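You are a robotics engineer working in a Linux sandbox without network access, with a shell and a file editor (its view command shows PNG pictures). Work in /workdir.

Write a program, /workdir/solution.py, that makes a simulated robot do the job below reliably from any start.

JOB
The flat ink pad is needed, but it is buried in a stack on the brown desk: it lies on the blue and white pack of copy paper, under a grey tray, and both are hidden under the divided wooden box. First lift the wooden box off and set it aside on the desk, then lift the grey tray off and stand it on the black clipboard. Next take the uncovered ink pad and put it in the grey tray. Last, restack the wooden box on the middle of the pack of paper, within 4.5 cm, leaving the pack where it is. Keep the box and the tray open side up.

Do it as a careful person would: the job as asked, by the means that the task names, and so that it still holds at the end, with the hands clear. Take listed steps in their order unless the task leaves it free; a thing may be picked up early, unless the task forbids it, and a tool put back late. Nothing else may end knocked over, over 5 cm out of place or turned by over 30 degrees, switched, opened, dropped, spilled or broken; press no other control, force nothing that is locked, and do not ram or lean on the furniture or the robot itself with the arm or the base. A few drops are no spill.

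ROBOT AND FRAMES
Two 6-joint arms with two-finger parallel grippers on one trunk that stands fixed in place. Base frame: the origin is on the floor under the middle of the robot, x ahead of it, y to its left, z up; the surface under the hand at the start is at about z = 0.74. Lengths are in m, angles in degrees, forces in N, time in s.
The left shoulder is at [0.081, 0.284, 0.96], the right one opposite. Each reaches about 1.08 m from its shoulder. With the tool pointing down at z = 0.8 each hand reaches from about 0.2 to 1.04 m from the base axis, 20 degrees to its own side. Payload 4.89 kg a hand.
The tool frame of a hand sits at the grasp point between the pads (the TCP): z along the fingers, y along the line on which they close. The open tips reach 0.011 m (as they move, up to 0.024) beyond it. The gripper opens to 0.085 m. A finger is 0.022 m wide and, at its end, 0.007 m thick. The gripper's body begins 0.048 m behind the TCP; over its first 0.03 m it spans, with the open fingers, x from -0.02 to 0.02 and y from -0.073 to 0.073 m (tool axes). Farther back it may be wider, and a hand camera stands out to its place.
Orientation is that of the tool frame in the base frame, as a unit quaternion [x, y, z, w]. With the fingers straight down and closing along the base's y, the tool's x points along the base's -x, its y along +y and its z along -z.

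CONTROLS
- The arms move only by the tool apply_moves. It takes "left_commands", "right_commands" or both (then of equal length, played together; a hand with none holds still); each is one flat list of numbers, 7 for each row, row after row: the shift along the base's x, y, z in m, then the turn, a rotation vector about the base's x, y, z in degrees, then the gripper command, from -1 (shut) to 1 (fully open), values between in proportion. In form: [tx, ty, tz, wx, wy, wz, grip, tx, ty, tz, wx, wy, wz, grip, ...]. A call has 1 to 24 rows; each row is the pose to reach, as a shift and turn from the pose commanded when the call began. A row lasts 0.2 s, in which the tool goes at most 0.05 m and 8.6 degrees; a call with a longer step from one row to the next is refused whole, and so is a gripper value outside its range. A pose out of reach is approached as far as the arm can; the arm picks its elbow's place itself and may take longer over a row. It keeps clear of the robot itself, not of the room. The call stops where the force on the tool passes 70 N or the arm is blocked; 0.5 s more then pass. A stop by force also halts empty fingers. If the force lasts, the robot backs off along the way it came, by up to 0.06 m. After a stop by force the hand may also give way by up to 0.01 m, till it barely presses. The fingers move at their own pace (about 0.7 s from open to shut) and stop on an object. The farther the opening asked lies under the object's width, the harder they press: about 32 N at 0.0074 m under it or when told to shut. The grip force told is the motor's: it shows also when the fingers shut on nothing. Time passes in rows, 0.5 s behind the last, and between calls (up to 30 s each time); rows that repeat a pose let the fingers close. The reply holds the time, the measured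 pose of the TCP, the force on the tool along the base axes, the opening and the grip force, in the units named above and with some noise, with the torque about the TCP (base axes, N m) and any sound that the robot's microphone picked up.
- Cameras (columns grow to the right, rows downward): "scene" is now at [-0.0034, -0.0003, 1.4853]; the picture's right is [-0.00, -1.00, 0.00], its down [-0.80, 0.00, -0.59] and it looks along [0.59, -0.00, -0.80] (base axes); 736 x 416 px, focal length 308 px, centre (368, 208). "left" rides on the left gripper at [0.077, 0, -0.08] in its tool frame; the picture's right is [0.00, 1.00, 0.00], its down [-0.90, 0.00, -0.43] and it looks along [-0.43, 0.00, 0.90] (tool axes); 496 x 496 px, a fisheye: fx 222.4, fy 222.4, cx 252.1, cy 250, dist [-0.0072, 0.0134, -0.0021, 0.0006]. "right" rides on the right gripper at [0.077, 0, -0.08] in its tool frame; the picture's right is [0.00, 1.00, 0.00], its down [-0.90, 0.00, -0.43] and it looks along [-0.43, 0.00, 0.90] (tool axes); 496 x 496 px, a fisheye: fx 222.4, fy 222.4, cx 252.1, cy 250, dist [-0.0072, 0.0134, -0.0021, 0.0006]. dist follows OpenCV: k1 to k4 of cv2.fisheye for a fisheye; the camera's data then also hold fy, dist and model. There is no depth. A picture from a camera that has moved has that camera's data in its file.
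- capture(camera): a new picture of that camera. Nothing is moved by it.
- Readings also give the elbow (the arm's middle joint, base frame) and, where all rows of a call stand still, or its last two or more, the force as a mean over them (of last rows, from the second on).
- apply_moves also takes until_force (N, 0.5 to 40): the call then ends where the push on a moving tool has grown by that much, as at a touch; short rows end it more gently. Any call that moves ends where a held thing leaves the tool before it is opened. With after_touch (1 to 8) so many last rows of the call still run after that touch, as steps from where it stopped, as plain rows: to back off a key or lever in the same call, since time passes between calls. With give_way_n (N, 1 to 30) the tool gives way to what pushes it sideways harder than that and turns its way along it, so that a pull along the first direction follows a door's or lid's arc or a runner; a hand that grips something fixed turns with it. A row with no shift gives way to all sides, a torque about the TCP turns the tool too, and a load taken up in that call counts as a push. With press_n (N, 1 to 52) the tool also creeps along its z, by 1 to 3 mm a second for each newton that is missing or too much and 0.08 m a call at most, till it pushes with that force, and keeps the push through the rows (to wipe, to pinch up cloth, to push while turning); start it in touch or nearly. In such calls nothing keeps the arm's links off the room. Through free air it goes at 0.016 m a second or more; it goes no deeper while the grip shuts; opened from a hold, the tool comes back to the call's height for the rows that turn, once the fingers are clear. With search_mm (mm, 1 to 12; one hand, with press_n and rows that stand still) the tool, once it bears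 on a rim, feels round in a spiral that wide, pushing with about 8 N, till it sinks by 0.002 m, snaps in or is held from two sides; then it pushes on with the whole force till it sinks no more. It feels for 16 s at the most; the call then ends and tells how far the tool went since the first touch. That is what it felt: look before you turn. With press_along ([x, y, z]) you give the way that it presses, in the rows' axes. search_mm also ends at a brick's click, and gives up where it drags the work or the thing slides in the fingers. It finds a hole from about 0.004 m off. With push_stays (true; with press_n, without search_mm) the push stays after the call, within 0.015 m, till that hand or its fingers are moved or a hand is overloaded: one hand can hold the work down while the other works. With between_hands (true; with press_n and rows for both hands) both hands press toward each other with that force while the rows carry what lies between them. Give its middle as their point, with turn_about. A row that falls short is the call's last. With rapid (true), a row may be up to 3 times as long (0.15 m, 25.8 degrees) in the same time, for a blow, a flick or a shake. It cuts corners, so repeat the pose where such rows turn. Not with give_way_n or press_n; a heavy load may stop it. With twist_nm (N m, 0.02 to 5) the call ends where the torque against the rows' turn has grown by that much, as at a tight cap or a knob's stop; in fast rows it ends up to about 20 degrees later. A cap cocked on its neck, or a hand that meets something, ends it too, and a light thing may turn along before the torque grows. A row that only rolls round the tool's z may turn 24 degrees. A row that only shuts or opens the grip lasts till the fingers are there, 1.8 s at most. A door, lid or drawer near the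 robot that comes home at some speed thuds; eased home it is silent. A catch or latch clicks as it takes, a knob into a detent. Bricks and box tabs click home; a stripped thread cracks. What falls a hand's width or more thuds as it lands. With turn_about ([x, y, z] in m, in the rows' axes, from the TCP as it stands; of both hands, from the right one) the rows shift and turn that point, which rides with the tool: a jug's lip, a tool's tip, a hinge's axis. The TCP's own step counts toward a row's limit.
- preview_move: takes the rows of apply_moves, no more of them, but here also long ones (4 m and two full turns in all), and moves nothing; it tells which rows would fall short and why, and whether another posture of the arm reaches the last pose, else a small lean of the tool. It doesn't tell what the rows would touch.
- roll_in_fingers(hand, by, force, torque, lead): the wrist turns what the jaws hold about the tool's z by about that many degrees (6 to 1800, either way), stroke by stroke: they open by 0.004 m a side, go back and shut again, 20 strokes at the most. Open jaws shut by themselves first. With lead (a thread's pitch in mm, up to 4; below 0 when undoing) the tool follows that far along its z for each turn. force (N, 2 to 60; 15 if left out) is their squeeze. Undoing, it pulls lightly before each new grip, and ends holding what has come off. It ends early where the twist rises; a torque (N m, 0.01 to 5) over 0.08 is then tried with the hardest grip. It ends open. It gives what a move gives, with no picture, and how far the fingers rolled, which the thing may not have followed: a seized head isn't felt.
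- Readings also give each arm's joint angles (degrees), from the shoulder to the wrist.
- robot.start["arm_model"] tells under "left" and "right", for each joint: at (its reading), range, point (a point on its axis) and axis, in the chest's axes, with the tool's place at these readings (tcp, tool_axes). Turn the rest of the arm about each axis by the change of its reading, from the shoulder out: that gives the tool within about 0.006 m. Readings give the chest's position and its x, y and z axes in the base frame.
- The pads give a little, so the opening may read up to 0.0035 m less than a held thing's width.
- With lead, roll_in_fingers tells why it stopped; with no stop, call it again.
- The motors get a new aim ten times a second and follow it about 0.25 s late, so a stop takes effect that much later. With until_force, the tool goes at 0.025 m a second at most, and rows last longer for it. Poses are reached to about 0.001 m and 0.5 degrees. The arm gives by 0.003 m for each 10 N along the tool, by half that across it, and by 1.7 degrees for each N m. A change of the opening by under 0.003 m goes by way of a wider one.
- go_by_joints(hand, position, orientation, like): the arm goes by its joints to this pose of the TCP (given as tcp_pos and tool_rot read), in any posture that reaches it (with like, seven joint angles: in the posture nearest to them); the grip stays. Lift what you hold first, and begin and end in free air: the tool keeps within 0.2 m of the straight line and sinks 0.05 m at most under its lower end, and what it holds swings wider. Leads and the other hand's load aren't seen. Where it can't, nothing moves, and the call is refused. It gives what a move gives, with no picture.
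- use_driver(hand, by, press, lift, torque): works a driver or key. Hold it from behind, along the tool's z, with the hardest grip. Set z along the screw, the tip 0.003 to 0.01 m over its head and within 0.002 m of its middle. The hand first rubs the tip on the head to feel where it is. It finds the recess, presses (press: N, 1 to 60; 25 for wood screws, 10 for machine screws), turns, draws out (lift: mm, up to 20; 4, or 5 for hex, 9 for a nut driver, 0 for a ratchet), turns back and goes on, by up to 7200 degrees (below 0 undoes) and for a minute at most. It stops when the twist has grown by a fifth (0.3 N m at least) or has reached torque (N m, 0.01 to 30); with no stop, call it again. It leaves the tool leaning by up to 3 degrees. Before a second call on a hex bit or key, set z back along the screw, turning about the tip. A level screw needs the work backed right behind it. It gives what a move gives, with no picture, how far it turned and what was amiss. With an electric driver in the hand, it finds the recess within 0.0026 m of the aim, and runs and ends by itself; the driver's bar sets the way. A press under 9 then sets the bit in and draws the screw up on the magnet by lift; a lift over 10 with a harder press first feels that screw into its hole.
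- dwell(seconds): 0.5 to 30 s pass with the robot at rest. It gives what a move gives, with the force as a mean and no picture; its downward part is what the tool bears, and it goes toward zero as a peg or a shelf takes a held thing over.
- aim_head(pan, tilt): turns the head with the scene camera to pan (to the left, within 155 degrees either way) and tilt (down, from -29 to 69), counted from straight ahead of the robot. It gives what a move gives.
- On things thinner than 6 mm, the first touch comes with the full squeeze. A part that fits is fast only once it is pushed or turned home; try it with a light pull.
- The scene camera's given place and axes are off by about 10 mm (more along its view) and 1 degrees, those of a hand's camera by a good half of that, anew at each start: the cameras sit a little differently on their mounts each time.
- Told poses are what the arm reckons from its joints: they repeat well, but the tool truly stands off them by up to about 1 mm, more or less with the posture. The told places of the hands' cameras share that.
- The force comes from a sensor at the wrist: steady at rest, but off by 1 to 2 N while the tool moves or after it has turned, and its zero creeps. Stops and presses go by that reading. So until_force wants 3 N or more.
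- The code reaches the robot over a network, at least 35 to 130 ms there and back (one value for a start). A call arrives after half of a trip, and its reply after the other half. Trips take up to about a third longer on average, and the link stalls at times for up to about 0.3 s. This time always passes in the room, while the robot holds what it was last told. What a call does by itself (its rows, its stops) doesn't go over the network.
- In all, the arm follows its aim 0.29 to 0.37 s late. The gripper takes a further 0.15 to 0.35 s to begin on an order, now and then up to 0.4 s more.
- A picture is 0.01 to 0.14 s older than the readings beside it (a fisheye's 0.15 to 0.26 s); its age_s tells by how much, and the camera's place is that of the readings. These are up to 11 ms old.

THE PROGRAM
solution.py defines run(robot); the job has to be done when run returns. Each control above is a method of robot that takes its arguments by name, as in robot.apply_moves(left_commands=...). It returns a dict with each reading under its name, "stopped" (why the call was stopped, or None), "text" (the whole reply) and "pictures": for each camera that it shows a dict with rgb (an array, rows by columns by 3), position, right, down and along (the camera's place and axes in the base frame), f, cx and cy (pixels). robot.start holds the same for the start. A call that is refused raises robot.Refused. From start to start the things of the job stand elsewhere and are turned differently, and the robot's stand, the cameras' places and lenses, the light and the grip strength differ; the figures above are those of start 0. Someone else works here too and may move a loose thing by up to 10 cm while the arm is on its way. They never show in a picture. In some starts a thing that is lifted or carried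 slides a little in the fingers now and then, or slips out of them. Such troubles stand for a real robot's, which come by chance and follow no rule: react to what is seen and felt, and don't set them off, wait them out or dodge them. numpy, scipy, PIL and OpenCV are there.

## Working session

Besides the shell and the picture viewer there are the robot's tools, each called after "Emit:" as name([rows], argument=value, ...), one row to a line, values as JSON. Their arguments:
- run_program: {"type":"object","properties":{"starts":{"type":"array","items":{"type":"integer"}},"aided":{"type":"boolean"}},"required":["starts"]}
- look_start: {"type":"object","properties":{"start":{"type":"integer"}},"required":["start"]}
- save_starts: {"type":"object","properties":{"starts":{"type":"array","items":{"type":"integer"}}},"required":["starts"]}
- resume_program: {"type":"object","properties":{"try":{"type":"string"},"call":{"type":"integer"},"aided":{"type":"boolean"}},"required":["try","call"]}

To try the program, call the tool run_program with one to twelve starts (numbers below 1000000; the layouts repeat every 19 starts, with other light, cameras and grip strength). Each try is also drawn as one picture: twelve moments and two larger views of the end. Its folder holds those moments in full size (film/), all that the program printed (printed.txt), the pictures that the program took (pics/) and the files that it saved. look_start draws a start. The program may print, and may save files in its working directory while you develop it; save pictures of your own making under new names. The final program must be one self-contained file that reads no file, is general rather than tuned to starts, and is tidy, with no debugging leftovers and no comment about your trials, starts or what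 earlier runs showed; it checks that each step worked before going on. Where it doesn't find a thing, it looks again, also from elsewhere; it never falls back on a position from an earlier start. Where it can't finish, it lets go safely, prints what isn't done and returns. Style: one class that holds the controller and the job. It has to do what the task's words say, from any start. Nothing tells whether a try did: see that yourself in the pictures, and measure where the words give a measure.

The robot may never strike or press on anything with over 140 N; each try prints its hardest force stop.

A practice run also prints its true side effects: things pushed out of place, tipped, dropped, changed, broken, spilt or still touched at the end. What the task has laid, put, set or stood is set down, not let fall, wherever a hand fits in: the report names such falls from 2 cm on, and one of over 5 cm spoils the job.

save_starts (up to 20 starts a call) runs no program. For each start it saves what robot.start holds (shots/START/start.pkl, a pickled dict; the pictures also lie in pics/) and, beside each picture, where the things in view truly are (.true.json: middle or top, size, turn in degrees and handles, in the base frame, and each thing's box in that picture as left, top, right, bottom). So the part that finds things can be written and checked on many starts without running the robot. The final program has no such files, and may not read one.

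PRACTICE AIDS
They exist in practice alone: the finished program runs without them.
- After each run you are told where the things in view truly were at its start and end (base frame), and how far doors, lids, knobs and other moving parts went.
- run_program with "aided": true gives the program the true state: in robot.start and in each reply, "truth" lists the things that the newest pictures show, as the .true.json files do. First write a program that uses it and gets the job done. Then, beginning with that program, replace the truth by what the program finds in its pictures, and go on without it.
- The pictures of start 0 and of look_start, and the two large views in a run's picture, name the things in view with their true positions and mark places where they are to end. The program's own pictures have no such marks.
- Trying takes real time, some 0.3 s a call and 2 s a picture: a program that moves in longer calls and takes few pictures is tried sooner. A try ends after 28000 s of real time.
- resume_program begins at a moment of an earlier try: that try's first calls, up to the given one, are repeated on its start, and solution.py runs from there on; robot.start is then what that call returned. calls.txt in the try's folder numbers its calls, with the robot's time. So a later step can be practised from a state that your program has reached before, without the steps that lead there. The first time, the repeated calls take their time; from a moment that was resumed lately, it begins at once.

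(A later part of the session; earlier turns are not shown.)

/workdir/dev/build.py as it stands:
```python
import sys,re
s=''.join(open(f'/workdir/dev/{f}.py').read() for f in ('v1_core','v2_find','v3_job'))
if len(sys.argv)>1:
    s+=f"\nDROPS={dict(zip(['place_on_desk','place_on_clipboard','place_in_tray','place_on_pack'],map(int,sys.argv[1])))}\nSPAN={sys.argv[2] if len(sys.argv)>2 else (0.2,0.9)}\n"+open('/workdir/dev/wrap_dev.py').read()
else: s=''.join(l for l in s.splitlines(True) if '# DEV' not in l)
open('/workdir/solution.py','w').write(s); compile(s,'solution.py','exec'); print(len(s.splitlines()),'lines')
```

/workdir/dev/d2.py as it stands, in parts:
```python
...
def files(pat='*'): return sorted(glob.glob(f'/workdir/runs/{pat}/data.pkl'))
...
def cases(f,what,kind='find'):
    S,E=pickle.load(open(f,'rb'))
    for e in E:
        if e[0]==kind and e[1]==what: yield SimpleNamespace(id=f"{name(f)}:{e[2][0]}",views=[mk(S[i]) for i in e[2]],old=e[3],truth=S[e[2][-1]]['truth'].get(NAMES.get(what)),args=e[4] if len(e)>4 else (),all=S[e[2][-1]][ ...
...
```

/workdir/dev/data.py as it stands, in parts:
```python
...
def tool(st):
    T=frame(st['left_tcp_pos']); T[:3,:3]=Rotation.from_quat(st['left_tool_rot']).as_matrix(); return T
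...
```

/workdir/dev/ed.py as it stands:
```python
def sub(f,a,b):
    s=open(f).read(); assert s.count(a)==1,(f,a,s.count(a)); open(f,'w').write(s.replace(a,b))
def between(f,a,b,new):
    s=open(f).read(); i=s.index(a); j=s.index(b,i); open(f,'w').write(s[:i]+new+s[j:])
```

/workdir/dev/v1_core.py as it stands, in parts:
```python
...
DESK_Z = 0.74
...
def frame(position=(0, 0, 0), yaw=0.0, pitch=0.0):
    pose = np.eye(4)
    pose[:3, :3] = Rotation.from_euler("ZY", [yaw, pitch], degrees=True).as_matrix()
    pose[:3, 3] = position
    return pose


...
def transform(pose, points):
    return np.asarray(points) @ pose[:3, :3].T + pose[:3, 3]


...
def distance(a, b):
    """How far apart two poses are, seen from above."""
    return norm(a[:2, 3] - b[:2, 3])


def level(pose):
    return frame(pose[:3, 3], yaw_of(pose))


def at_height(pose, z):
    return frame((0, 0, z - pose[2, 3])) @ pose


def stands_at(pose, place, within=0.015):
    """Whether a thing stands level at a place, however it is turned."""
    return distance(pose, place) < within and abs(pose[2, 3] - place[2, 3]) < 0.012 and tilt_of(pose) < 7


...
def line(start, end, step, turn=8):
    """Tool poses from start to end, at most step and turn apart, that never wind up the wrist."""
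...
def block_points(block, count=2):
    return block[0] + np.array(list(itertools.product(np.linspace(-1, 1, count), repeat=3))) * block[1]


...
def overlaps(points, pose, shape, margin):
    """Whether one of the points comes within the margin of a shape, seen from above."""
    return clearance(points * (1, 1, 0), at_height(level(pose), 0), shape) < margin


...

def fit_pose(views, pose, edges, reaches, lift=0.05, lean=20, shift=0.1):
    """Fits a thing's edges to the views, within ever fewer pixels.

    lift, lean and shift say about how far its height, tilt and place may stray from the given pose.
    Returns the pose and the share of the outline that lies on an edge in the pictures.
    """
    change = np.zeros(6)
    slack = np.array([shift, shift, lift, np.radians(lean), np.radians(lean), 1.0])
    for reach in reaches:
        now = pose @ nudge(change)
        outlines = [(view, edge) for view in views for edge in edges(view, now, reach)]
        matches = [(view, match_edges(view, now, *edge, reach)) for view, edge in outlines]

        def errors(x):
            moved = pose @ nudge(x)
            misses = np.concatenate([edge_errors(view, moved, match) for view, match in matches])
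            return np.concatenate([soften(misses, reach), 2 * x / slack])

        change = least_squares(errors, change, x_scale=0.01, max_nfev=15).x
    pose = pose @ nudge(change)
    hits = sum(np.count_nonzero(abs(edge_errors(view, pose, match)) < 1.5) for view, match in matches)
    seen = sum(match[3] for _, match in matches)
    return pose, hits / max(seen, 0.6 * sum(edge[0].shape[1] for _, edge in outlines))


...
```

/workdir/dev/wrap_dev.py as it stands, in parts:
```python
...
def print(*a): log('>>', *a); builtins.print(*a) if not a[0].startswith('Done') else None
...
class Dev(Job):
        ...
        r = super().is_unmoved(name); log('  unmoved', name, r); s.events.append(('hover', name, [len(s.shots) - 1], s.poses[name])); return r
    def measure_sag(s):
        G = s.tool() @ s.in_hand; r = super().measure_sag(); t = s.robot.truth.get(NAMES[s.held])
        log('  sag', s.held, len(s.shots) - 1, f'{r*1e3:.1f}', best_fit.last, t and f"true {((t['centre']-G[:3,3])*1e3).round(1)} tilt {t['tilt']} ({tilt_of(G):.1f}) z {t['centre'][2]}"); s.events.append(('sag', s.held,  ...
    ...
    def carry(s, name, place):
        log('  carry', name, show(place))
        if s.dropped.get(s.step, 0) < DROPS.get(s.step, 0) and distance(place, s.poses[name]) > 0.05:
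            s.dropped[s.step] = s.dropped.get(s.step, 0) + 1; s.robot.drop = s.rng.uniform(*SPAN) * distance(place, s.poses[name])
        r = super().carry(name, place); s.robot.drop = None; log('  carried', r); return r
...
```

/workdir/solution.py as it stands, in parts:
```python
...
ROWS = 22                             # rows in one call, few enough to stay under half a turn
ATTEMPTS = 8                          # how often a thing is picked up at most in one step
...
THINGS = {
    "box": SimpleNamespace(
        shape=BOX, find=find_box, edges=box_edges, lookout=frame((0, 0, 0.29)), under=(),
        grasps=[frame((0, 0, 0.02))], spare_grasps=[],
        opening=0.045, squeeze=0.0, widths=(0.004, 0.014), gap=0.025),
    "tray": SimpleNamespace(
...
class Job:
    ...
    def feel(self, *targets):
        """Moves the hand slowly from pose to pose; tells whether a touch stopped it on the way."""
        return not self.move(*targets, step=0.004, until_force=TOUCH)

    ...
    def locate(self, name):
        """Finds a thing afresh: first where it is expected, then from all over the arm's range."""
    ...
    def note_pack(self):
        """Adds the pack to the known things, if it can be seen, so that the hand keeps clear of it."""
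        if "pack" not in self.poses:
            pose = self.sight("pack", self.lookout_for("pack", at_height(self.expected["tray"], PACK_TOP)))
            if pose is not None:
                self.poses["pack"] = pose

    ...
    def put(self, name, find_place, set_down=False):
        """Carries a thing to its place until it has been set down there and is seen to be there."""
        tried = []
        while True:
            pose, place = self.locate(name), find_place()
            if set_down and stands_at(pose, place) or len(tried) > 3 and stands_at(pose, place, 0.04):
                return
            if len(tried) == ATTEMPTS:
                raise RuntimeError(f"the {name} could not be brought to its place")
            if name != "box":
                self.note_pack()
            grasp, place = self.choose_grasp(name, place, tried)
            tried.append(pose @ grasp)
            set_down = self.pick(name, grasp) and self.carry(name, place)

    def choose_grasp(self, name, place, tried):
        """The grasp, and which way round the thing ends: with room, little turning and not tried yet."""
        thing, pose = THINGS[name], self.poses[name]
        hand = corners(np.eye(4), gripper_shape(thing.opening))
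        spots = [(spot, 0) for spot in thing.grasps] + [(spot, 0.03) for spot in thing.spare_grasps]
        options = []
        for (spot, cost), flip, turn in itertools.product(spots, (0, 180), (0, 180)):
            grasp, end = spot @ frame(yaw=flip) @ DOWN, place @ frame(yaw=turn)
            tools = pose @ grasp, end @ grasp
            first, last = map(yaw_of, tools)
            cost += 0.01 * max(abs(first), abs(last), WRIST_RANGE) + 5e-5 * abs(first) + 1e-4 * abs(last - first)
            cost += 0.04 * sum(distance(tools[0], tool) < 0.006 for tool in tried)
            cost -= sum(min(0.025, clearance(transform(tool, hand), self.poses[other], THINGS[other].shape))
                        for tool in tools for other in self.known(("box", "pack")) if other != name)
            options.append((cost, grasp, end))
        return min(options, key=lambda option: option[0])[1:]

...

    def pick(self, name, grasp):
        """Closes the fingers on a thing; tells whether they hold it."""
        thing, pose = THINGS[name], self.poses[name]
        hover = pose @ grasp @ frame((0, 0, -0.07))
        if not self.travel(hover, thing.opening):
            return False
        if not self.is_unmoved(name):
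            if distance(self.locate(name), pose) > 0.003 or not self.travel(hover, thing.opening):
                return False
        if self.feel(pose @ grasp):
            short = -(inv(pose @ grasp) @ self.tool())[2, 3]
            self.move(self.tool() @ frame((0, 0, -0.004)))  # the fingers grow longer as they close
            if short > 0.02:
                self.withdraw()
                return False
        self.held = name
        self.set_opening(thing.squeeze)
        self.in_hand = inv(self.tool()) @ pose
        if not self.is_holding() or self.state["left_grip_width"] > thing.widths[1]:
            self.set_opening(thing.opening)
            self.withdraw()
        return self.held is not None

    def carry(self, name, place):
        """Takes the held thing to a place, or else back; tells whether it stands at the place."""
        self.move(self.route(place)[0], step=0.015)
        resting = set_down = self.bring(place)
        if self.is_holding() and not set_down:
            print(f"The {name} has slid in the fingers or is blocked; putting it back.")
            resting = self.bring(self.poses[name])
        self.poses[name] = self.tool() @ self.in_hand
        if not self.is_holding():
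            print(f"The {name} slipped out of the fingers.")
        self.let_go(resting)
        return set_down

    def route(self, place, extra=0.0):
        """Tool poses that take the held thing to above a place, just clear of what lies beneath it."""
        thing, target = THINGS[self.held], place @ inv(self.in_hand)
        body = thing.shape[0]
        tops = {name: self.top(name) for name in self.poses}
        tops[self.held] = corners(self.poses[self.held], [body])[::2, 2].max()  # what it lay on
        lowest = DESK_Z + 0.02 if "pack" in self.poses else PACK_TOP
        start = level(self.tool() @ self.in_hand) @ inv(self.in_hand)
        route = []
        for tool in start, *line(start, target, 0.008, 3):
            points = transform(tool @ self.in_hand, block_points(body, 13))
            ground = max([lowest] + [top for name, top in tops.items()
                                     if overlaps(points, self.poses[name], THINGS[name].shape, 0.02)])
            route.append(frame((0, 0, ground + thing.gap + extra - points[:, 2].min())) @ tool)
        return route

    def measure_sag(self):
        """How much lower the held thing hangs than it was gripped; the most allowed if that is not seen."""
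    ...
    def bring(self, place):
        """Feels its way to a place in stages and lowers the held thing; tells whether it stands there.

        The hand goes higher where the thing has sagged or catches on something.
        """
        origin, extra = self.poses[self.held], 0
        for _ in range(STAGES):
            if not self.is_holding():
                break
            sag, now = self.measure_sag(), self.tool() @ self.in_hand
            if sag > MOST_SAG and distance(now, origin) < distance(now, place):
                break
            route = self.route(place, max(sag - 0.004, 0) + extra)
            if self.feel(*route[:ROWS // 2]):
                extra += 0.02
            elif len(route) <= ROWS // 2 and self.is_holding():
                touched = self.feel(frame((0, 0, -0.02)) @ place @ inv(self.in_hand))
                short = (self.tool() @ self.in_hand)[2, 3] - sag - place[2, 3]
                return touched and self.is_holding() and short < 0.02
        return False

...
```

```bash
cd /workdir/dev; python3 - <<'EOF'
from ed import *
J='v3_job.py'
sub(J,'''        thing, target = THINGS[self.held], place @ inv(self.in_hand)
''','''        thing = THINGS[self.held]
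''')
sub(J,'''        start = level(self.tool() @ self.in_hand) @ inv(self.in_hand)
''','''        start, end = (at_height(level(pose), 0) @ inv(self.in_hand) for pose in (self.held_pose(), place))
''')
sub(J,'line(start, target, 0.008, 3)','line(start, end, 0.008, 3)')
s=open(J).read().replace('(self.tool() @ self.in_hand)','self.held_pose()').replace('self.tool() @ self.in_hand','self.held_pose()'); open(J,'w').write(s)
sub(J,'''    def pick(self''','''    def held_pose(self):
        return self.tool() @ self.in_hand

    def pick(self''')
sub(J,'''                touched = self.feel(frame((0, 0, -0.02)) @ place @ inv(self.in_hand))
''','''                target = place @ inv(self.in_hand)
                touched = self.feel(target, frame((0, 0, -0.02)) @ target)
''')
EOF
rm -rf ../runs/022*/data.pkl; python3 build.py 0000
```

```text
1020 lines
```

Emit:
run_program(starts=[12], aided=true)

```text
start 12: the program ran to its end; ended at 531 s after 318 calls; force stops 0; side effects: none; picture: runs/023_start12/film.png
truly, at the start (base frame, m): divided box middle [0.555, 0.137, 0.892], turned 0.0 degrees; brown desk middle [0.52, -0.415, 0.37], turned -90.0 degrees; ball tray middle [0.55, 0.132, 0.825], turned 0.0 degrees; clipboard middle [0.585, 0.396, 0.746], turned -144.0 degrees; ream of paper middle [0.5, 0.13, 0.766], turned 0.0 degrees; clipboard clip middle [0.502, 0.337, 0.751], turned to -0.0 degrees (shut 0.0, open 30.0); computer mouse middle [0.479, -0.278, 0.758], turned -78.0 degrees; computer power button middle [0.427, -0.385, 0.817], slid to -0.0 (shut 0.0, open 0.003); computer screen middle [0.442, -0.57, 0.964], turned to -0.2 degrees (shut 0.0, open 12.0)
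truly, at the end (base frame, m): divided box middle [0.499, 0.13, 0.841], turned 90.0 degrees; brown desk middle [0.52, -0.415, 0.37], turned -90.0 degrees; ball tray middle [0.613, 0.418, 0.761], turned -54.0 degrees; clipboard middle [0.585, 0.396, 0.746], turned -144.0 degrees; ink pad middle [0.618, 0.42, 0.757], turned -55.0 degrees; ream of paper middle [0.5, 0.13, 0.766], turned 0.0 degrees; computer screen middle [0.442, -0.57, 0.964], turned to -0.2 degrees (shut 0.0, open 12.0)
truly, parts that move: clipboard clip turns from 0 (shut) to 30 (open) degrees: -0 at the start, -0 to -0 on the way, -0 at the end; computer power button slides from 0 (shut) to 3 (open) mm: -0 at the start, -0 to -0 on the way, -0 at the end; computer screen turns from 0 (shut) to 12 (open) degrees: -0.2 at the start, -0.2 to -0.2 on the way, -0.2 at the end
The ink pad slipped out of the fingers.
The box has slid in the fingers or is blocked; putting it back.
The box slipped out of the fingers.
The job is done.
```

```bash
cd /workdir; sed -n '/carry /,/carried/p;/find pack/p' runs/023_start12/log.txt | sed -E 's/\[(0\.[0-9]+|1\.0), [^]]*\] true/\1 true/' | cut -c1-105 | head -70
```

```text
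  carry box [ 0.5233 -0.1203  0.789 ] yaw -93.0 tilt 0.0
    l t81.5 n3 [0.5547, 0.1376, 0.9549] F[0.1, -0.1, -6.8] w0.0079 31.0 
  sag box 15 0.7 0.669 true [ 0.2 -0.5 -1.1] tilt 0 (0.1) z 0.934
    l t88.1 n21 [0.545, 0.0593, 0.9549] F[-0.7, -1.5, -5.0] w0.0079 30.7 
  sag box 16 0.5 0.657 true [ 0.9 -0.3 -1.1] tilt 0 (0.2) z 0.934
    l t94.6 n21 [0.5356, -0.0195, 0.9543] F[-0.1, -1.5, -5.1] w0.0079 30.9 
  sag box 17 0.6 0.605 true [ 0.3  0.5 -0.5] tilt 0 (0.2) z 0.934
    l t101.2 n21 [0.5266, -0.0966, 0.9555] F[-0.5, -1.7, -5.8] w0.0079 31.0 
  sag box 18 1.0 0.584 true [ 0.3  0.5 -0.7] tilt 0 (0.1) z 0.935
    l t105.3 n9 [0.5232, -0.1207, 0.9544] F[-0.4, 0.1, -5.7] w0.0079 30.7 
    l t110.4 n22 [0.5225, -0.1212, 0.8677] F[0.2, 0.0, -5.8] w0.0079 30.7 
    l t114.5 n21 [0.5225, -0.1207, 0.8095] F[-0.1, 0.0, -5.5] w0.0079 31.3 stopped in row 17 (left hand):
    l t116.1 n1 [0.5226, -0.1207, 0.8096] F[0.2, 0.0, -0.2] w0.0449 0.0 
    l t117.6 n4 [0.5224, -0.1206, 0.8798] F[-0.1, 0.3, -0.3] w0.0449 0.0 
  carried True
  find pack [29, 30] [0.5001 0.1301 0.7676] yaw -0.2 tilt 0.1 [0.71 0.82] err [0.1 0.1 1.6] -0.2 truetilt
  carry tray [0.6147 0.4181 0.7625] yaw -54.6 tilt 0.1
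    l t193.7 n3 [0.4722, 0.1334, 0.8741] F[-0.4, -0.4, -1.0] w0.0029 26.6 
  sag tray 32 8.2 0.666 true [-0.1 -1.1 -8.4] tilt 1 (1.2) z 0.849
    l t200.6 n22 [0.4932, 0.2096, 0.8793] F[0.0, 0.3, -1.7] w0.0029 26.4 
  sag tray 33 9.7 0.695 true [-0.7 -1.  -8.2] tilt 1 (0.3) z 0.856
    l t207.2 n21 [0.5141, 0.285, 0.8805] F[0.0, 0.4, -1.6] w0.0029 26.0 
  sag tray 34 8.4 0.699 true [-0.5 -0.7 -8.4] tilt 1 (0.3) z 0.857
    l t213.9 n21 [0.5356, 0.3618, 0.8797] F[0.2, 0.2, -1.8] w0.0029 26.1 
  sag tray 35 9.6 0.611 true [-1.  -0.6 -7.8] tilt 1 (0.4) z 0.857
    l t220.7 n21 [0.5566, 0.4376, 0.8793] F[0.1, 0.9, -1.7] w0.0029 26.8 
  sag tray 36 7.9 0.616 true [-1.4 -0.7 -7.6] tilt 0 (0.6) z 0.856
    l t227.4 n22 [0.5637, 0.4639, 0.8167] F[0.0, 0.4, -2.0] w0.0029 26.5 
    l t229.1 n5 [0.5686, 0.4825, 0.8173] F[0.2, -0.1, -1.3] w0.0029 26.3 
    l t231.8 n16 [0.5689, 0.4827, 0.7852] F[0.9, 0.2, 0.7] w0.0029 26.3 stopped in row 10 (left hand): th
    l t233.3 n1 [0.5688, 0.4827, 0.7852] F[0.2, -0.1, 0.1] w0.0341 0.1 
    l t234.8 n4 [0.5687, 0.4836, 0.8548] F[0.1, -0.1, -0.2] w0.0341 0.1 
  carried True
  carry ink pad [0.6147 0.4198 0.7562] yaw -54.3 tilt 0.0
    l t284.6 n2 [0.5493, 0.0961, 0.8274] F[0.1, -0.2, -0.5] w0.0759 1.1 
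  sag ink pad 46 16.2 0.838 true [  1.6  -0.1 -14.1] tilt 0 (0.4) z 0.8
    l t287.0 n22 [0.5492, 0.0961, 0.8276] F[0.0, -0.1, -0.1] w0.0631 0.1 stopped in row 1 (left hand): th
>> The ink pad slipped out of the fingers.
    l t288.5 n4 [0.5488, 0.0961, 0.8978] F[0.5, -0.4, -0.2] w0.0631 0.1 
  carried False
  carry ink pad [0.6151 0.419  0.7564] yaw -54.2 tilt 0.0
    l t316.5 n2 [0.535, 0.0994, 0.827] F[-0.3, 0.1, -0.7] w0.0759 31.1 
  sag ink pad 52 0.7 0.64 true [1.3 2.2 2.1] tilt 0 (0.4) z 0.816
    l t322.8 n21 [0.5464, 0.1772, 0.8289] F[0.4, 0.9, -1.3] w0.0759 30.9 
  sag ink pad 53 1.3 0.654 true [1.5 2.7 1.7] tilt 1 (0.5) z 0.817
    l t329.4 n21 [0.5578, 0.256, 0.8282] F[0.3, 1.3, -1.1] w0.0759 31.3 
  sag ink pad 54 1.6 0.662 true [2.2 1.9 2.1] tilt 1 (0.1) z 0.817
    l t336.1 n22 [0.5691, 0.3328, 0.8182] F[0.4, 0.5, -1.2] w0.0759 30.2 
    l t337.0 n1 [0.5691, 0.3346, 0.8149] F[-0.1, 0.1, -0.8] w0.0759 30.9 
  sag ink pad 55 0.9 0.705 true [1.9 1.2 2.4] tilt 0 (0.3) z 0.804
    l t343.6 n21 [0.5811, 0.4128, 0.8146] F[0.4, 0.7, -0.7] w0.0759 31.1 
    l t347.1 n18 [0.581, 0.413, 0.7686] F[0.2, 0.5, 0.4] w0.0759 30.9 stopped in row 15 (left hand): the 
    l t348.4 n1 [0.581, 0.413, 0.7686] F[-0.1, 0.3, 0.1] w0.0851 0.1 
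    l t349.9 n4 [0.5806, 0.4128, 0.8387] F[-0.3, 0.2, -0.8] w0.0851 0.1 
  carried True
  find pack [62, 63] [0.4999 0.1305 0.7679] yaw -0.1 tilt 0.1 [1.91 1.  ] err [-0.1  0.5  1.9] -0.1 truet
  carry box [0.4998 0.1305 0.8429] yaw 89.9 tilt 0.1
    l t400.7 n3 [0.5218, -0.1197, 0.8539] F[0.0, 0.3, -6.7] w0.0079 30.5 
  sag box 65 34.4 0.828 true [  0.5  -0.7 -35.6] tilt 0 (0.3) z 0.798
>> The box has slid in the fingers or is blocked; putting it back.
  sag box 66 34.2 0.813 true [  0.   -0.6 -35.9] tilt 0 (0.4) z 0.798
    l t405.5 n9 [0.5226, -0.1204, 0.8699] F[0.5, 0.1, 0.5] w0.0084 0.1 stopped in row 6 (left hand): the 
  sag box 67 58.8 0.81 true [  0.6   0.  -60.6] tilt 0 (0.4) z 0.789
    l t411.0 n16 [0.5226, -0.1192, 0.9291] F[-0.3, 0.1, -0.2] w0.0 25.1 
>> The box slipped out of the fingers.
    l t412.6 n4 [0.5229, -0.1195, 0.999] F[0.0, -0.1, -0.1] w0.0 24.8 
  carried False
  find pack [72, 73] [0.4995 0.1305 0.7677] yaw -0.1 tilt 0.1 [1.84 1.  ] err [-0.5  0.5  1.7] -0.1 truet
  carry box [0.4994 0.1304 0.8427] yaw 89.9 tilt 0.1
    l t448.0 n3 [0.5219, -0.1182, 0.8537] F[-0.3, -0.3, -6.4] w0.0079 31.1 
```

```bash
cd /workdir/dev; python3 - <<'EOF'
from ed import *
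J='v3_job.py'
between(J,'        route = []\n','    def measure_sag','''        route = []
        for tool in end, *line(end, start, 0.008, 3):
            points = transform(tool @ self.in_hand, block_points(body, 13))
            ground = max([ground] + [top for name, top in tops.items()
                                     if overlaps(points, self.poses[name], THINGS[name].shape, 0.02)])
            route.insert(0, frame((0, 0, ground + thing.gap + extra - points[:, 2].min())) @ tool)
        return route

''')
sub(J,'lowest = DESK_Z + 0.02 if','ground = DESK_Z + 0.02 if')
sub(J,'just clear of what lies beneath it."""','just clear of all that is still ahead."""')
sub(J,'            if self.feel(*route[:ROWS // 2]):','            if len(route) > 2 and self.feel(*route[:ROWS // 2]):')
between(J,'        tried = []\n','    def choose_grasp','''        missed = []
        for attempt in itertools.count():
            pose, place = self.locate(name), find_place()
            if set_down and stands_at(pose, place) or attempt > 3 and stands_at(pose, place, 0.04):
                return
            if attempt == ATTEMPTS:
                raise RuntimeError(f"the {name} could not be brought to its place")
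            if name != "box":
                self.note_pack()
            grasp, place = self.choose_grasp(name, place, missed)
            gripped = self.pick(name, grasp)
            if not gripped:
                missed.append(pose @ grasp)
            set_down = gripped and self.carry(name, place)

''')
sub(J,'def choose_grasp(self, name, place, tried):','def choose_grasp(self, name, place, missed):')
sub(J,'with room, little turning and not tried yet.','with room, little turning and no earlier miss.')
sub(J,'for tool in tried)','for tool in missed)')
EOF
python3 build.py 0000
```

```text
1022 lines
```

Emit:
run_program(starts=[21,2,19,15,0,26,30,31], aided=true)

```text
start 21: the program ran to its end; ended at 439 s after 256 calls; force stops 0; side effects: none; picture: runs/024_start21/film.png
truly, at the start (base frame, m): divided box middle [0.555, 0.137, 0.892], turned 0.0 degrees; brown desk middle [0.52, -0.415, 0.37], turned -90.0 degrees; ball tray middle [0.55, 0.132, 0.825], turned 0.0 degrees; clipboard middle [0.451, 0.347, 0.746], turned 0.0 degrees; ream of paper middle [0.5, 0.13, 0.766], turned 0.0 degrees; computer mouse middle [0.479, -0.278, 0.758], turned -78.0 degrees; clipboard clip middle [0.552, 0.347, 0.751], turned to -0.0 degrees (shut 0.0, open 30.0); computer power button middle [0.427, -0.385, 0.817], slid to -0.0 (shut 0.0, open 0.003); computer screen middle [0.442, -0.57, 0.964], turned to -0.2 degrees (shut 0.0, open 12.0)
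truly, at the end (base frame, m): divided box middle [0.5, 0.13, 0.841], turned 90.0 degrees; brown desk middle [0.52, -0.415, 0.37], turned -90.0 degrees; ball tray middle [0.414, 0.345, 0.761], turned -89.0 degrees; clipboard middle [0.451, 0.347, 0.746], turned 0.0 degrees; ink pad middle [0.414, 0.345, 0.757], turned -89.0 degrees; ream of paper middle [0.5, 0.13, 0.766], turned 0.0 degrees; computer screen middle [0.442, -0.57, 0.964], turned to -0.2 degrees (shut 0.0, open 12.0)
truly, parts that move: clipboard clip turns from 0 (shut) to 30 (open) degrees: -0 at the start, -0 to -0 on the way, -0 at the end; computer power button slides from 0 (shut) to 3 (open) mm: -0 at the start, -0 to -0 on the way, -0 at the end; computer screen turns from 0 (shut) to 12 (open) degrees: -0.2 at the start, -0.2 to -0.2 on the way, -0.2 at the end
The job is done.

start 2: the program ran to its end; ended at 430 s after 256 calls; force stops 0; side effects: none; picture: runs/024_start2/film.png
truly, at the start (base frame, m): divided box middle [0.555, 0.137, 0.892], turned 0.0 degrees; brown desk middle [0.52, -0.415, 0.37], turned -90.0 degrees; ball tray middle [0.55, 0.132, 0.825], turned 0.0 degrees; clipboard middle [0.451, 0.347, 0.746], turned 0.0 degrees; ream of paper middle [0.5, 0.13, 0.766], turned 0.0 degrees; clipboard clip middle [0.552, 0.347, 0.751], turned to -0.0 degrees (shut 0.0, open 30.0); computer mouse middle [0.479, -0.278, 0.758], turned -78.0 degrees; computer power button middle [0.427, -0.385, 0.817], slid to -0.0 (shut 0.0, open 0.003); mouse cord middle [0.358, -0.41, 0.751]
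truly, at the end (base frame, m): divided box middle [0.5, 0.129, 0.841], turned 90.0 degrees; brown desk middle [0.52, -0.415, 0.37], turned -90.0 degrees; ball tray middle [0.413, 0.344, 0.761], turned -90.0 degrees; clipboard middle [0.451, 0.347, 0.746], turned 0.0 degrees; ink pad middle [0.412, 0.345, 0.757], turned -90.0 degrees; ream of paper middle [0.5, 0.13, 0.766], turned 0.0 degrees; computer screen middle [0.442, -0.57, 0.964], turned to -0.2 degrees (shut 0.0, open 12.0)
truly, parts that move: clipboard clip turns from 0 (shut) to 30 (open) degrees: -0 at the start, -0 to -0 on the way, -0 at the end; computer power button slides from 0 (shut) to 3 (open) mm: -0 at the start, -0 to -0 on the way, -0 at the end; computer screen turns from 0 (shut) to 12 (open) degrees: -0.2 at the start, -0.2 to -0.2 on the way, -0.2 at the end
The job is done.

start 19: the program ran to its end; ended at 449 s after 259 calls; force stops 0; side effects: none; picture: runs/024_start19/film.png
truly, at the start (base frame, m): divided box middle [0.555, 0.137, 0.892], turned 0.0 degrees; brown desk middle [0.52, -0.415, 0.37], turned -90.0 degrees; ball tray middle [0.55, 0.132, 0.825], turned 0.0 degrees; clipboard middle [0.437, 0.384, 0.746], turned -176.0 degrees; ream of paper middle [0.5, 0.13, 0.766], turned 0.0 degrees; computer mouse middle [0.479, -0.278, 0.758], turned -78.0 degrees; computer power button middle [0.427, -0.385, 0.817], slid to -0.0 (shut 0.0, open 0.003); clipboard clip middle [0.336, 0.377, 0.751], turned to -0.0 degrees (shut 0.0, open 30.0)
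truly, at the end (base frame, m): divided box middle [0.501, 0.129, 0.841], turned 90.0 degrees; brown desk middle [0.52, -0.415, 0.37], turned -90.0 degrees; ball tray middle [0.473, 0.385, 0.761], turned -87.0 degrees; clipboard middle [0.437, 0.384, 0.746], turned -176.0 degrees; ink pad middle [0.473, 0.386, 0.757], turned -86.0 degrees; ream of paper middle [0.5, 0.13, 0.766], turned 0.0 degrees; computer screen middle [0.442, -0.57, 0.964], turned to -0.2 degrees (shut 0.0, open 12.0); clipboard clip middle [0.336, 0.377, 0.751], turned to -0.0 degrees (shut 0.0, open 30.0)
truly, parts that move: computer power button slides from 0 (shut) to 3 (open) mm: -0 at the start, -0 to -0 on the way, -0 at the end; clipboard clip turns from 0 (shut) to 30 (open) degrees: -0 at the start, -0 to -0 on the way, -0 at the end; computer screen turns from 0 (shut) to 12 (open) degrees: -0.2 at the start, -0.2 to -0.2 on the way, -0.2 at the end
The job is done.

start 15: the program ran to its end; ended at 487 s after 296 calls; force stops 0; side effects: none; picture: runs/024_start15/film.png
truly, at the start (base frame, m): divided box middle [0.555, 0.137, 0.892], turned 0.0 degrees; brown desk middle [0.52, -0.415, 0.37], turned -90.0 degrees; ball tray middle [0.55, 0.132, 0.825], turned 0.0 degrees; clipboard middle [0.62, 0.401, 0.746], turned -161.0 degrees; ream of paper middle [0.5, 0.13, 0.766], turned 0.0 degrees; clipboard clip middle [0.524, 0.369, 0.751], turned to -0.0 degrees (shut 0.0, open 30.0); computer mouse middle [0.479, -0.278, 0.758], turned -78.0 degrees; computer power button middle [0.427, -0.385, 0.817], slid to -0.0 (shut 0.0, open 0.003); computer screen middle [0.442, -0.57, 0.964], turned to -0.2 degrees (shut 0.0, open 12.0); mouse cord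 middle [0.358, -0.41, 0.751]
truly, at the end (base frame, m): divided box middle [0.499, 0.13, 0.841], turned 90.0 degrees; brown desk middle [0.52, -0.415, 0.37], turned -90.0 degrees; ball tray middle [0.654, 0.413, 0.761], turned -71.0 degrees; clipboard middle [0.62, 0.401, 0.746], turned -161.0 degrees; ink pad middle [0.655, 0.414, 0.757], turned -71.0 degrees; ream of paper middle [0.5, 0.13, 0.766], turned 0.0 degrees; computer screen middle [0.442, -0.57, 0.964], turned to -0.2 degrees (shut 0.0, open 12.0); clipboard clip middle [0.524, 0.369, 0.751], turned to -0.0 degrees (shut 0.0, open 30.0)
truly, parts that move: clipboard clip turns from 0 (shut) to 30 (open) degrees: -0 at the start, -0 to -0 on the way, -0 at the end; computer power button slides from 0 (shut) to 3 (open) mm: -0 at the start, -0 to -0 on the way, -0 at the end; computer screen turns from 0 (shut) to 12 (open) degrees: -0.2 at the start, -0.2 to -0.2 on the way, -0.2 at the end
The job is done.

start 0: the program ran to its end; ended at 434 s after 259 calls; force stops 0; side effects: none; picture: runs/024_start0/film.png
truly, at the start (base frame, m): divided box middle [0.555, 0.137, 0.892], turned 0.0 degrees; brown desk middle [0.52, -0.415, 0.37], turned -90.0 degrees; ball tray middle [0.55, 0.132, 0.825], turned 0.0 degrees; clipboard middle [0.437, 0.384, 0.746], turned -176.0 degrees; ream of paper middle [0.5, 0.13, 0.766], turned 0.0 degrees; computer mouse middle [0.479, -0.278, 0.758], turned -78.0 degrees; computer power button middle [0.427, -0.385, 0.817], slid to -0.0 (shut 0.0, open 0.003); clipboard clip middle [0.336, 0.377, 0.751], turned to -0.0 degrees (shut 0.0, open 30.0)
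truly, at the end (base frame, m): divided box middle [0.5, 0.129, 0.841], turned 90.0 degrees; brown desk middle [0.52, -0.415, 0.37], turned -90.0 degrees; ball tray middle [0.472, 0.386, 0.761], turned -86.0 degrees; clipboard middle [0.437, 0.384, 0.746], turned -176.0 degrees; ink pad middle [0.473, 0.387, 0.757], turned -86.0 degrees; ream of paper middle [0.5, 0.13, 0.766], turned 0.0 degrees; computer screen middle [0.442, -0.57, 0.964], turned to -0.2 degrees (shut 0.0, open 12.0); clipboard clip middle [0.336, 0.377, 0.751], turned to -0.0 degrees (shut 0.0, open 30.0)
truly, parts that move: computer power button slides from 0 (shut) to 3 (open) mm: -0 at the start, -0 to -0 on the way, -0 at the end; clipboard clip turns from 0 (shut) to 30 (open) degrees: -0 at the start, -0 to -0 on the way, -0 at the end; computer screen turns from 0 (shut) to 12 (open) degrees: -0.2 at the start, -0.2 to -0.2 on the way, -0.2 at the end
The job is done.

start 26: the program ran to its end; ended at 457 s after 264 calls; force stops 0; side effects: none; picture: runs/024_start26/film.png
truly, at the start (base frame, m): divided box middle [0.595, 0.313, 0.892], turned -180.0 degrees; brown desk middle [0.63, 0.865, 0.37], turned 90.0 degrees; clipboard middle [0.692, 0.042, 0.746], turned 174.0 degrees; ream of paper middle [0.65, 0.32, 0.766], turned 180.0 degrees; clipboard clip middle [0.592, 0.054, 0.751], turned to -0.0 degrees (shut 0.0, open 30.0)
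truly, at the end (base frame, m): divided box middle [0.65, 0.32, 0.841], turned -90.0 degrees; brown desk middle [0.63, 0.865, 0.37], turned 90.0 degrees; ball tray middle [0.729, 0.041, 0.761], turned -95.0 degrees; clipboard middle [0.692, 0.042, 0.746], turned 174.0 degrees; ink pad middle [0.73, 0.041, 0.757], turned -95.0 degrees; ream of paper middle [0.65, 0.32, 0.766], turned -180.0 degrees; clipboard clip middle [0.592, 0.054, 0.751], turned to -0.0 degrees (shut 0.0, open 30.0)
truly, parts that move: clipboard clip turns from 0 (shut) to 30 (open) degrees: -0 at the start, -0 to -0 on the way, -0 at the end; computer power button slides from 0 (shut) to 3 (open) mm: -0 at the start, -0 to -0 on the way, -0 at the end; computer screen turns from 0 (shut) to 12 (open) degrees: -0.2 at the start, -0.2 to -0.2 on the way, -0.2 at the end
The job is done.

start 30: the program ran to its end; ended at 502 s after 291 calls; force stops 0; side effects: none; picture: runs/024_start30/film.png
truly, at the start (base frame, m): divided box middle [0.555, 0.137, 0.892], turned 0.0 degrees; brown desk middle [0.52, -0.415, 0.37], turned -90.0 degrees; ball tray middle [0.55, 0.132, 0.825], turned 0.0 degrees; clipboard middle [0.39, 0.418, 0.746], turned 167.0 degrees; ream of paper middle [0.5, 0.13, 0.766], turned 0.0 degrees; computer mouse middle [0.479, -0.278, 0.758], turned -78.0 degrees; clipboard clip middle [0.291, 0.44, 0.751], turned to -0.0 degrees (shut 0.0, open 30.0); computer power button middle [0.427, -0.385, 0.817], slid to -0.0 (shut 0.0, open 0.003)
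truly, at the end (base frame, m): divided box middle [0.5, 0.13, 0.841], turned 90.0 degrees; brown desk middle [0.52, -0.415, 0.37], turned -90.0 degrees; ball tray middle [0.426, 0.408, 0.761], turned 77.0 degrees; clipboard middle [0.39, 0.418, 0.746], turned 167.0 degrees; ink pad middle [0.425, 0.407, 0.757], turned 77.0 degrees; ream of paper middle [0.5, 0.13, 0.766], turned 0.0 degrees; computer screen middle [0.442, -0.57, 0.964], turned to -0.2 degrees (shut 0.0, open 12.0); clipboard clip middle [0.291, 0.44, 0.751], turned to -0.0 degrees (shut 0.0, open 30.0)
truly, parts that move: clipboard clip turns from 0 (shut) to 30 (open) degrees: -0 at the start, -0 to -0 on the way, -0 at the end; computer power button slides from 0 (shut) to 3 (open) mm: -0 at the start, -0 to -0 on the way, -0 at the end; computer screen turns from 0 (shut) to 12 (open) degrees: -0.2 at the start, -0.2 to -0.2 on the way, -0.2 at the end
The box slipped out of the fingers.
The job is done.

start 31: the program ran to its end; ended at 447 s after 261 calls; force stops 0; side effects: none; picture: runs/024_start31/film.png
truly, at the start (base frame, m): divided box middle [0.555, 0.137, 0.892], turned 0.0 degrees; brown desk middle [0.52, -0.415, 0.37], turned -90.0 degrees; ball tray middle [0.55, 0.132, 0.825], turned 0.0 degrees; clipboard middle [0.585, 0.396, 0.746], turned -144.0 degrees; ream of paper middle [0.5, 0.13, 0.766], turned 0.0 degrees; clipboard clip middle [0.502, 0.337, 0.751], turned to -0.0 degrees (shut 0.0, open 30.0); computer mouse middle [0.479, -0.278, 0.758], turned -78.0 degrees; computer power button middle [0.427, -0.385, 0.817], slid to -0.0 (shut 0.0, open 0.003); computer screen middle [0.442, -0.57, 0.964], turned to -0.2 degrees (shut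 0.0, open 12.0); mouse cord middle [0.358, -0.41, 0.751]
truly, at the end (base frame, m): divided box middle [0.5, 0.129, 0.841], turned 90.0 degrees; brown desk middle [0.52, -0.415, 0.37], turned -90.0 degrees; ball tray middle [0.615, 0.417, 0.761], turned -54.0 degrees; clipboard middle [0.585, 0.396, 0.746], turned -144.0 degrees; ink pad middle [0.617, 0.418, 0.757], turned -55.0 degrees; ream of paper middle [0.5, 0.13, 0.766], turned 0.0 degrees; computer screen middle [0.442, -0.57, 0.964], turned to -0.2 degrees (shut 0.0, open 12.0)
truly, parts that move: clipboard clip turns from 0 (shut) to 30 (open) degrees: -0 at the start, -0 to -0 on the way, -0 at the end; computer power button slides from 0 (shut) to 3 (open) mm: -0 at the start, -0 to -0 on the way, -0 at the end; computer screen turns from 0 (shut) to 12 (open) degrees: -0.2 at the start, -0.2 to -0.2 on the way, -0.2 at the end
The job is done.
```

```bash
cd /workdir; grep -v '^    ' runs/024_start15/log.txt | grep -v sag | sed -n '/PUT tray/,/Done: put/p' | cut -c1-170 | head -40; grep -B9 -A6 'slipped' runs/024_start30/log.txt | cut -c1-150; echo; grep -h 'find pack' runs/024*/log.txt | sed -E 's/.*(\[[0-9. ]+\]) (err|TRUE).*/\1/' | tr '\n' ' '; echo; grep -c 'unmoved.*False' runs/024*/log.txt; grep None runs/024*/log.txt | grep -v pack | cut -c1-170
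```

```text
PUT tray place_on_clipboard
  find tray [21, 22] [0.5514 0.1333 0.8245] yaw 0.1 tilt 5.8 [0.99  0.987 0.448 0.435] err [ 1.4  1.3 -0.5] 0.1 truetilt 6 2.8s
  find clipboard [23, 24] [0.6205 0.4026 0.7416] yaw -161.5 tilt 0.1 [0.851 0.851 0.446 0.436] err [ 0.5  1.6 -4.4] -0.5 truetilt 0 2.8s
  find clipboard [25, 26] [0.6201 0.4026 0.742 ] yaw -161.4 tilt 0.1 [0.827 0.827 0.826 0.465] err [ 0.1  1.6 -4. ] -0.4 truetilt 0 2.8s
  find clipboard [27, 28] [0.6205 0.4019 0.743 ] yaw -161.2 tilt 0.1 [0.852 0.852 0.426 0.321] err [ 0.5  0.9 -3. ] -0.2 truetilt 0 3.0s
  find pack [29, 30] [0.5006 0.1307 0.7673] yaw -0.0 tilt 0.1 [0.71 0.82] err [0.6 0.7 1.3] -0.0 truetilt 0 1.6s
  find pack [31, 32] [0.4999 0.1306 0.7663] yaw -0.0 tilt 0.0 [0.74 0.69] err [-0.1  0.6  0.3] -0.0 truetilt 0 1.5s
  unmoved tray True
  carry tray [0.6546 0.4135 0.7624] yaw -71.2 tilt 0.1
  carried True
  find tray [39, 40] [0.6536 0.4136 0.7624] yaw 109.0 tilt 0.3 [0.985 0.368 0.274 0.164] err [-0.4  0.6  1.4] 0.0 truetilt 0 2.8s
  find clipboard [41, 42] [0.6193 0.4021 0.7423] yaw -161.3 tilt 0.0 [0.856 0.856 0.855 0.513] err [-0.7  1.1 -3.7] -0.3 truetilt 0 2.4s
>> Done: stand the grey tray on the clipboard
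PUT ink pad place_in_tray
  find ink pad [43, 44] [0.5509 0.1302 0.7982] yaw -0.4 tilt 0.6 [0.976 0.976 0.563 0.561] err [ 0.9  0.2 -1.8] -0.4 truetilt 0 0.5s
  find tray [45, 46] [0.655  0.4131 0.7626] yaw 109.1 tilt 0.3 [0.963 0.503 0.399 0.379] err [1.  0.1 1.6] 0.1 truetilt 0 2.2s
  unmoved ink pad True
  find ink pad [48, 49] [0.4731 0.1176 0.798 ] yaw -3.6 tilt 1.3 [1.    1.    0.698 0.695] err [-0.9  0.6 -2. ] -0.6 truetilt 0 0.5s
  find ink pad [50, 51] [0.4746 0.1175 0.7983] yaw -3.7 tilt 0.5 [0.995 0.995 0.614 0.599] err [ 0.6  0.5 -1.7] -0.7 truetilt 0 0.6s
  find tray [52, 53] [0.6547 0.4133 0.7626] yaw 109.1 tilt 0.1 [0.957 0.49  0.425 0.409] err [0.7 0.3 1.6] 0.1 truetilt 0 2.9s
  unmoved ink pad True
  carry ink pad [0.6547 0.4133 0.7581] yaw -70.9 tilt 0.0
  carried True
  find ink pad [60, 61] [0.6554 0.4139 0.7556] yaw -70.9 tilt 1.5 [1.    1.    0.833 0.826] err [ 0.4 -0.1 -1.4] 0.1 truetilt 0 0.5s
  find tray [62, 63] [0.6548 0.4134 0.7624] yaw 109.1 tilt 0.1 [0.963 0.462 0.39  0.265] err [0.8 0.4 1.4] 0.1 truetilt 0 3.4s
>> Done: put the ink pad in the tray
PUT tray place_on_clipboard
  find tray [77, 78] [0.6537 0.4133 0.763 ] yaw 109.0 tilt 0.2 [0.961 0.232 0.19  0.153] err [-0.3  0.3  2. ] 0.0 truetilt 0 2.0s
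  find clipboard [79, 80] [0.6192 0.4023 0.7425] yaw -161.2 tilt 0.0 [0.882 0.881 0.732 0.403] err [-0.8  1.3 -3.5] -0.2 truetilt 0 2.6s
PUT ink pad place_in_tray
  find ink pad [81, 82] [0.6545 0.4141 0.7559] yaw -71.0 tilt 1.9 [1.    1.    0.819 0.819] err [-0.5  0.1 -1.1] 0.0 truetilt 0 0.4s
  find tray [83, 84] [0.6535 0.4136 0.763 ] yaw 109.1 tilt 0.3 [0.95  0.272 0.266 0.172] err [-0.5  0.6  2. ] 0.1 truetilt 0 3.1s
>> The job is done.
    l t366.3 n18 [0.5275, -0.122, 0.8091] F[-0.2, -0.2, -0.3] w0.0452 0.1 
    l t367.9 n1 [0.5275, -0.122, 0.8091] F[0.5, -0.1, 0.0] w0.008 35.6 
  carry box [0.4993 0.1298 0.8418] yaw 90.0 tilt 0.1
    l t370.0 n6 [0.528, -0.122, 0.8871] F[0.0, -0.2, -6.7] w0.008 36.0 
  sag box 59 1.8 [0.702, 0.651, 0.65, 0.642, 0.38] true [-0.3  0.   0.2] tilt 0 (0.0) z 0.867
    l t373.8 n21 [0.5256, -0.1023, 0.8894] F[0.3, 0.0, 0.3] w0.008 0.1 stopped in row 8 (left hand): the force on the tool changed by as much as was a
  sag box 60 20.0 [0.38, 0.197, 0.192, 0.185, 0.0] true [  0.1   2.3 -80.1] tilt 0 (0.0) z 0.789
    l t380.5 n22 [0.5198, -0.0522, 0.9233] F[0.1, 0.2, 0.4] w0.0 26.2 
    l t382.6 n7 [0.5168, -0.0243, 0.9234] F[-0.1, -0.1, 0.0] w0.0 25.8 
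>> The box slipped out of the fingers.
    l t384.2 n4 [0.5166, -0.0241, 0.9933] F[-0.3, 0.2, -0.7] w0.0 26.7 
  carried False
    l t386.2 n6 [0.477, -0.0776, 1.1136] F[-0.1, 0.5, 0.0] w0.0852 0.0 
    l t389.2 n5 [0.5575, -0.1261, 1.1123] F[-0.5, 0.3, 0.2] w0.0852 0.0 
  find box [61, 62] [ 0.5254 -0.0982  0.79  ] yaw 89.9 tilt 1.5 [1. 1. 1. 1.] err [-0.6  1.8  1. ] -0.1 truetilt 0 1.1s
    l t393.4 n6 [0.4852, -0.1504, 1.0004] F[-0.4, -0.2, 0.6] w0.0852 0.2 

[0.73 0.81] [1.9 1. ] [0.13 0.04] [0.71 0.82] [0.74 0.69] [1.89 1.  ] [0.12 0.  ] [0.72 0.82] [1.9 1. ] [0.17 0.01] [0.74 0.83] [1.87 1.  ] [0.21 0.  ] [0.73 0.82] [1.86 1.  ] [0.12 0.  ] [0.71 0.82] [0.75 0.69] [1.91 1.  ] [0.3  0.07] [0.73 0.82] [1.86 1.  ] [1.8 1. ] [0.12 0.  ] [0.7  0.82] [1.86 1.  ] [0.16 0.03] 
runs/024_start0/log.txt:0
runs/024_start15/log.txt:0
runs/024_start19/log.txt:0
runs/024_start2/log.txt:0
runs/024_start21/log.txt:0
runs/024_start26/log.txt:0
runs/024_start30/log.txt:0
runs/024_start31/log.txt:0
runs/024_start30/log.txt:  find clipboard [23, 24] None [0.497 0.374 0.26  0.165] TRUE [0.39, 0.418, 0.746] 167.0 0 3.1s
```

```bash
cd /workdir/dev; export OMP_NUM_THREADS=1; grep -A7 -m1 'unmoved ink' ../runs/024_start15/log.txt | cut -c1-120
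python3 - <<'EOF'
from ed import *
C='v1_core.py'
sub(C,'lean=20, shift=0.1):','lean=20, shift=0.1, in_view=0.6):')
sub(C,'max(seen, 0.6 * sum(','max(seen, in_view * sum(')
sub(C,'''    Returns the pose and the share of the outline that lies on an edge in the pictures.
''','''    Returns the pose and the share of the outline that lies on an edge in the pictures, where
    in_view is how much of the outline is taken to be seen at least.
''')
EOF
cat > t3.py <<'EOF'
from d2 import *
from multiprocessing import Pool
def one(a):
    w,f=a; c=next(cases(f,w,'sag')); v=c.views[0]; out=[]
    for s in (0,-0.012,0.012,-0.025,0.025,-0.05,0.05):
        G=frame(v.shot['tool'][:3,0]*s)@c.old
        T,sh=fit_pose([v],G,THINGS[w].edges,(12,6,3,2.5),0.003,1,in_view=0.25); out.append(f"{sh:.2f}/{distance(T,G)*1e3:2.0f}")
    return f"{w:8}{c.id:11}"+' '.join(out)
with Pool(2) as p: print('\n'.join(p.map(one,[(w,f) for w in ('box','tray','ink pad') for f in files('02[34]*')])))
EOF
python3 t3.py
```

```text
  unmoved ink pad True
    l t280.3 n18 [0.5502, 0.0958, 0.8029] F[-0.1, 0.8, 1.2] w0.0851 0.0 stopped in row 18 (left hand): the force on the 
    l t281.2 n1 [0.5509, 0.0958, 0.8069] F[-0.1, -0.2, -0.6] w0.0851 0.2 
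    l t282.6 n1 [0.5512, 0.0946, 0.8098] F[-0.3, -3.6, 5.4] w0.0638 1.5 
    l t284.5 n1 [0.5512, 0.0948, 0.8101] F[0.2, 0.3, -0.7] w0.0851 0.1 
    l t286.0 n4 [0.5498, 0.0963, 0.8767] F[1.0, 0.2, -0.4] w0.0851 0.0 
    l t286.9 n1 [0.55, 0.0962, 0.8842] F[0.6, -0.2, -0.9] w0.0851 0.0 
    l t288.5 n4 [0.6034, 0.0699, 0.8881] F[0.6, 0.0, -0.3] w0.0851 0.1 
box     023/12:15  1.00/ 1 0.45/ 4 0.70/11 0.37/ 9 0.58/ 1 0.34/ 5 0.59/24
box     024/0:15   0.97/ 0 0.46/ 1 0.52/ 1 0.43/ 0 0.63/ 1 0.32/ 0 0.70/ 4
box     024/15:15  0.95/ 1 0.51/ 2 0.56/15 0.46/ 4 0.56/ 9 0.36/ 2 0.53/ 7
box     024/19:15  1.00/ 2 1.00/12 0.71/26 0.34/13 0.55/26 0.34/10 0.65/23
box     024/2:15   0.99/ 1 0.99/12 0.49/ 1 0.36/ 1 0.54/ 1 0.30/ 2 0.72/ 2
box     024/21:15  0.98/ 1 0.47/ 4 0.53/ 3 0.36/ 3 0.62/ 5 0.34/ 3 0.61/ 9
box     024/26:15  1.00/ 1 0.53/ 5 0.50/ 1 0.34/ 1 0.57/ 1 0.32/ 1 0.75/ 7
box     024/30:15  1.00/ 1 0.99/12 0.68/11 0.43/ 2 0.57/ 1 0.33/ 5 0.72/11
box     024/31:15  0.99/ 1 0.82/12 0.96/11 0.44/ 3 0.69/ 4 0.33/ 3 0.67/12
tray    023/12:32  0.80/ 0 0.61/ 1 0.69/ 3 0.60/ 9 0.69/ 3 0.60/57 0.62/23
tray    024/0:32   0.84/ 1 0.60/ 3 0.78/ 6 0.59/ 2 0.78/ 8 0.58/ 4 0.69/ 1
tray    024/15:34  0.98/ 0 0.76/ 1 0.91/ 4 0.71/ 8 0.84/ 2 0.73/15 0.71/ 1
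tray    024/19:32  0.76/ 3 0.61/ 3 0.81/ 7 0.56/ 2 0.81/ 7 0.44/ 2 0.61/ 3
tray    024/2:32   0.77/ 3 0.56/ 4 0.76/ 4 0.59/ 3 0.65/ 5 0.54/ 2 0.50/ 4
tray    024/21:32  0.96/ 2 0.68/ 2 0.77/ 3 0.71/ 2 0.81/ 2 0.64/ 5 0.74/15
tray    024/26:34  0.94/ 2 0.69/ 2 0.85/ 4 0.73/ 7 0.79/ 2 0.61/ 1 0.82/24
tray    024/30:34  0.84/ 3 0.61/ 3 0.72/ 3 0.53/ 2 0.60/ 3 0.58/ 2 0.60/ 3
tray    024/31:32  0.86/ 2 0.61/ 3 0.79/ 7 0.58/ 3 0.79/ 7 0.44/ 2 0.71/26
ink pad 023/12:46  0.63/ 5 0.33/10 0.40/12 0.19/ 4 0.19/ 3 0.20/ 6 0.05/ 0
ink pad 024/0:46   1.00/ 2 0.52/ 1 0.57/ 1 0.42/ 1 0.49/ 1 0.36/ 0 0.38/ 1
ink pad 024/15:55  1.00/ 2 0.64/ 1 0.58/ 1 0.60/11 0.39/ 1 0.41/ 8 0.25/ 2
ink pad 024/19:46  1.00/ 1 0.55/ 1 0.59/ 1 0.46/ 3 0.46/ 2 0.34/ 5 0.38/ 2
ink pad 024/2:45   1.00/ 1 1.00/11 0.59/ 2 1.00/24 0.54/ 3 0.33/ 0 0.34/ 6
ink pad 024/21:45  1.00/ 1 0.59/ 0 0.58/ 0 0.49/ 1 0.52/ 1 0.33/ 6 0.32/ 1
ink pad 024/26:46  0.96/ 2 0.95/10 0.96/14 0.37/11 0.38/12 0.34/ 0 0.27/ 1
ink pad 024/30:46  1.00/ 2 0.58/ 1 0.58/ 1 0.46/ 1 0.51/ 1 0.35/ 0 0.40/ 1
ink pad 024/31:46  1.00/ 1 0.57/ 1 0.57/ 1 0.51/ 3 0.53/ 2 0.36/ 8 0.33/ 1
```

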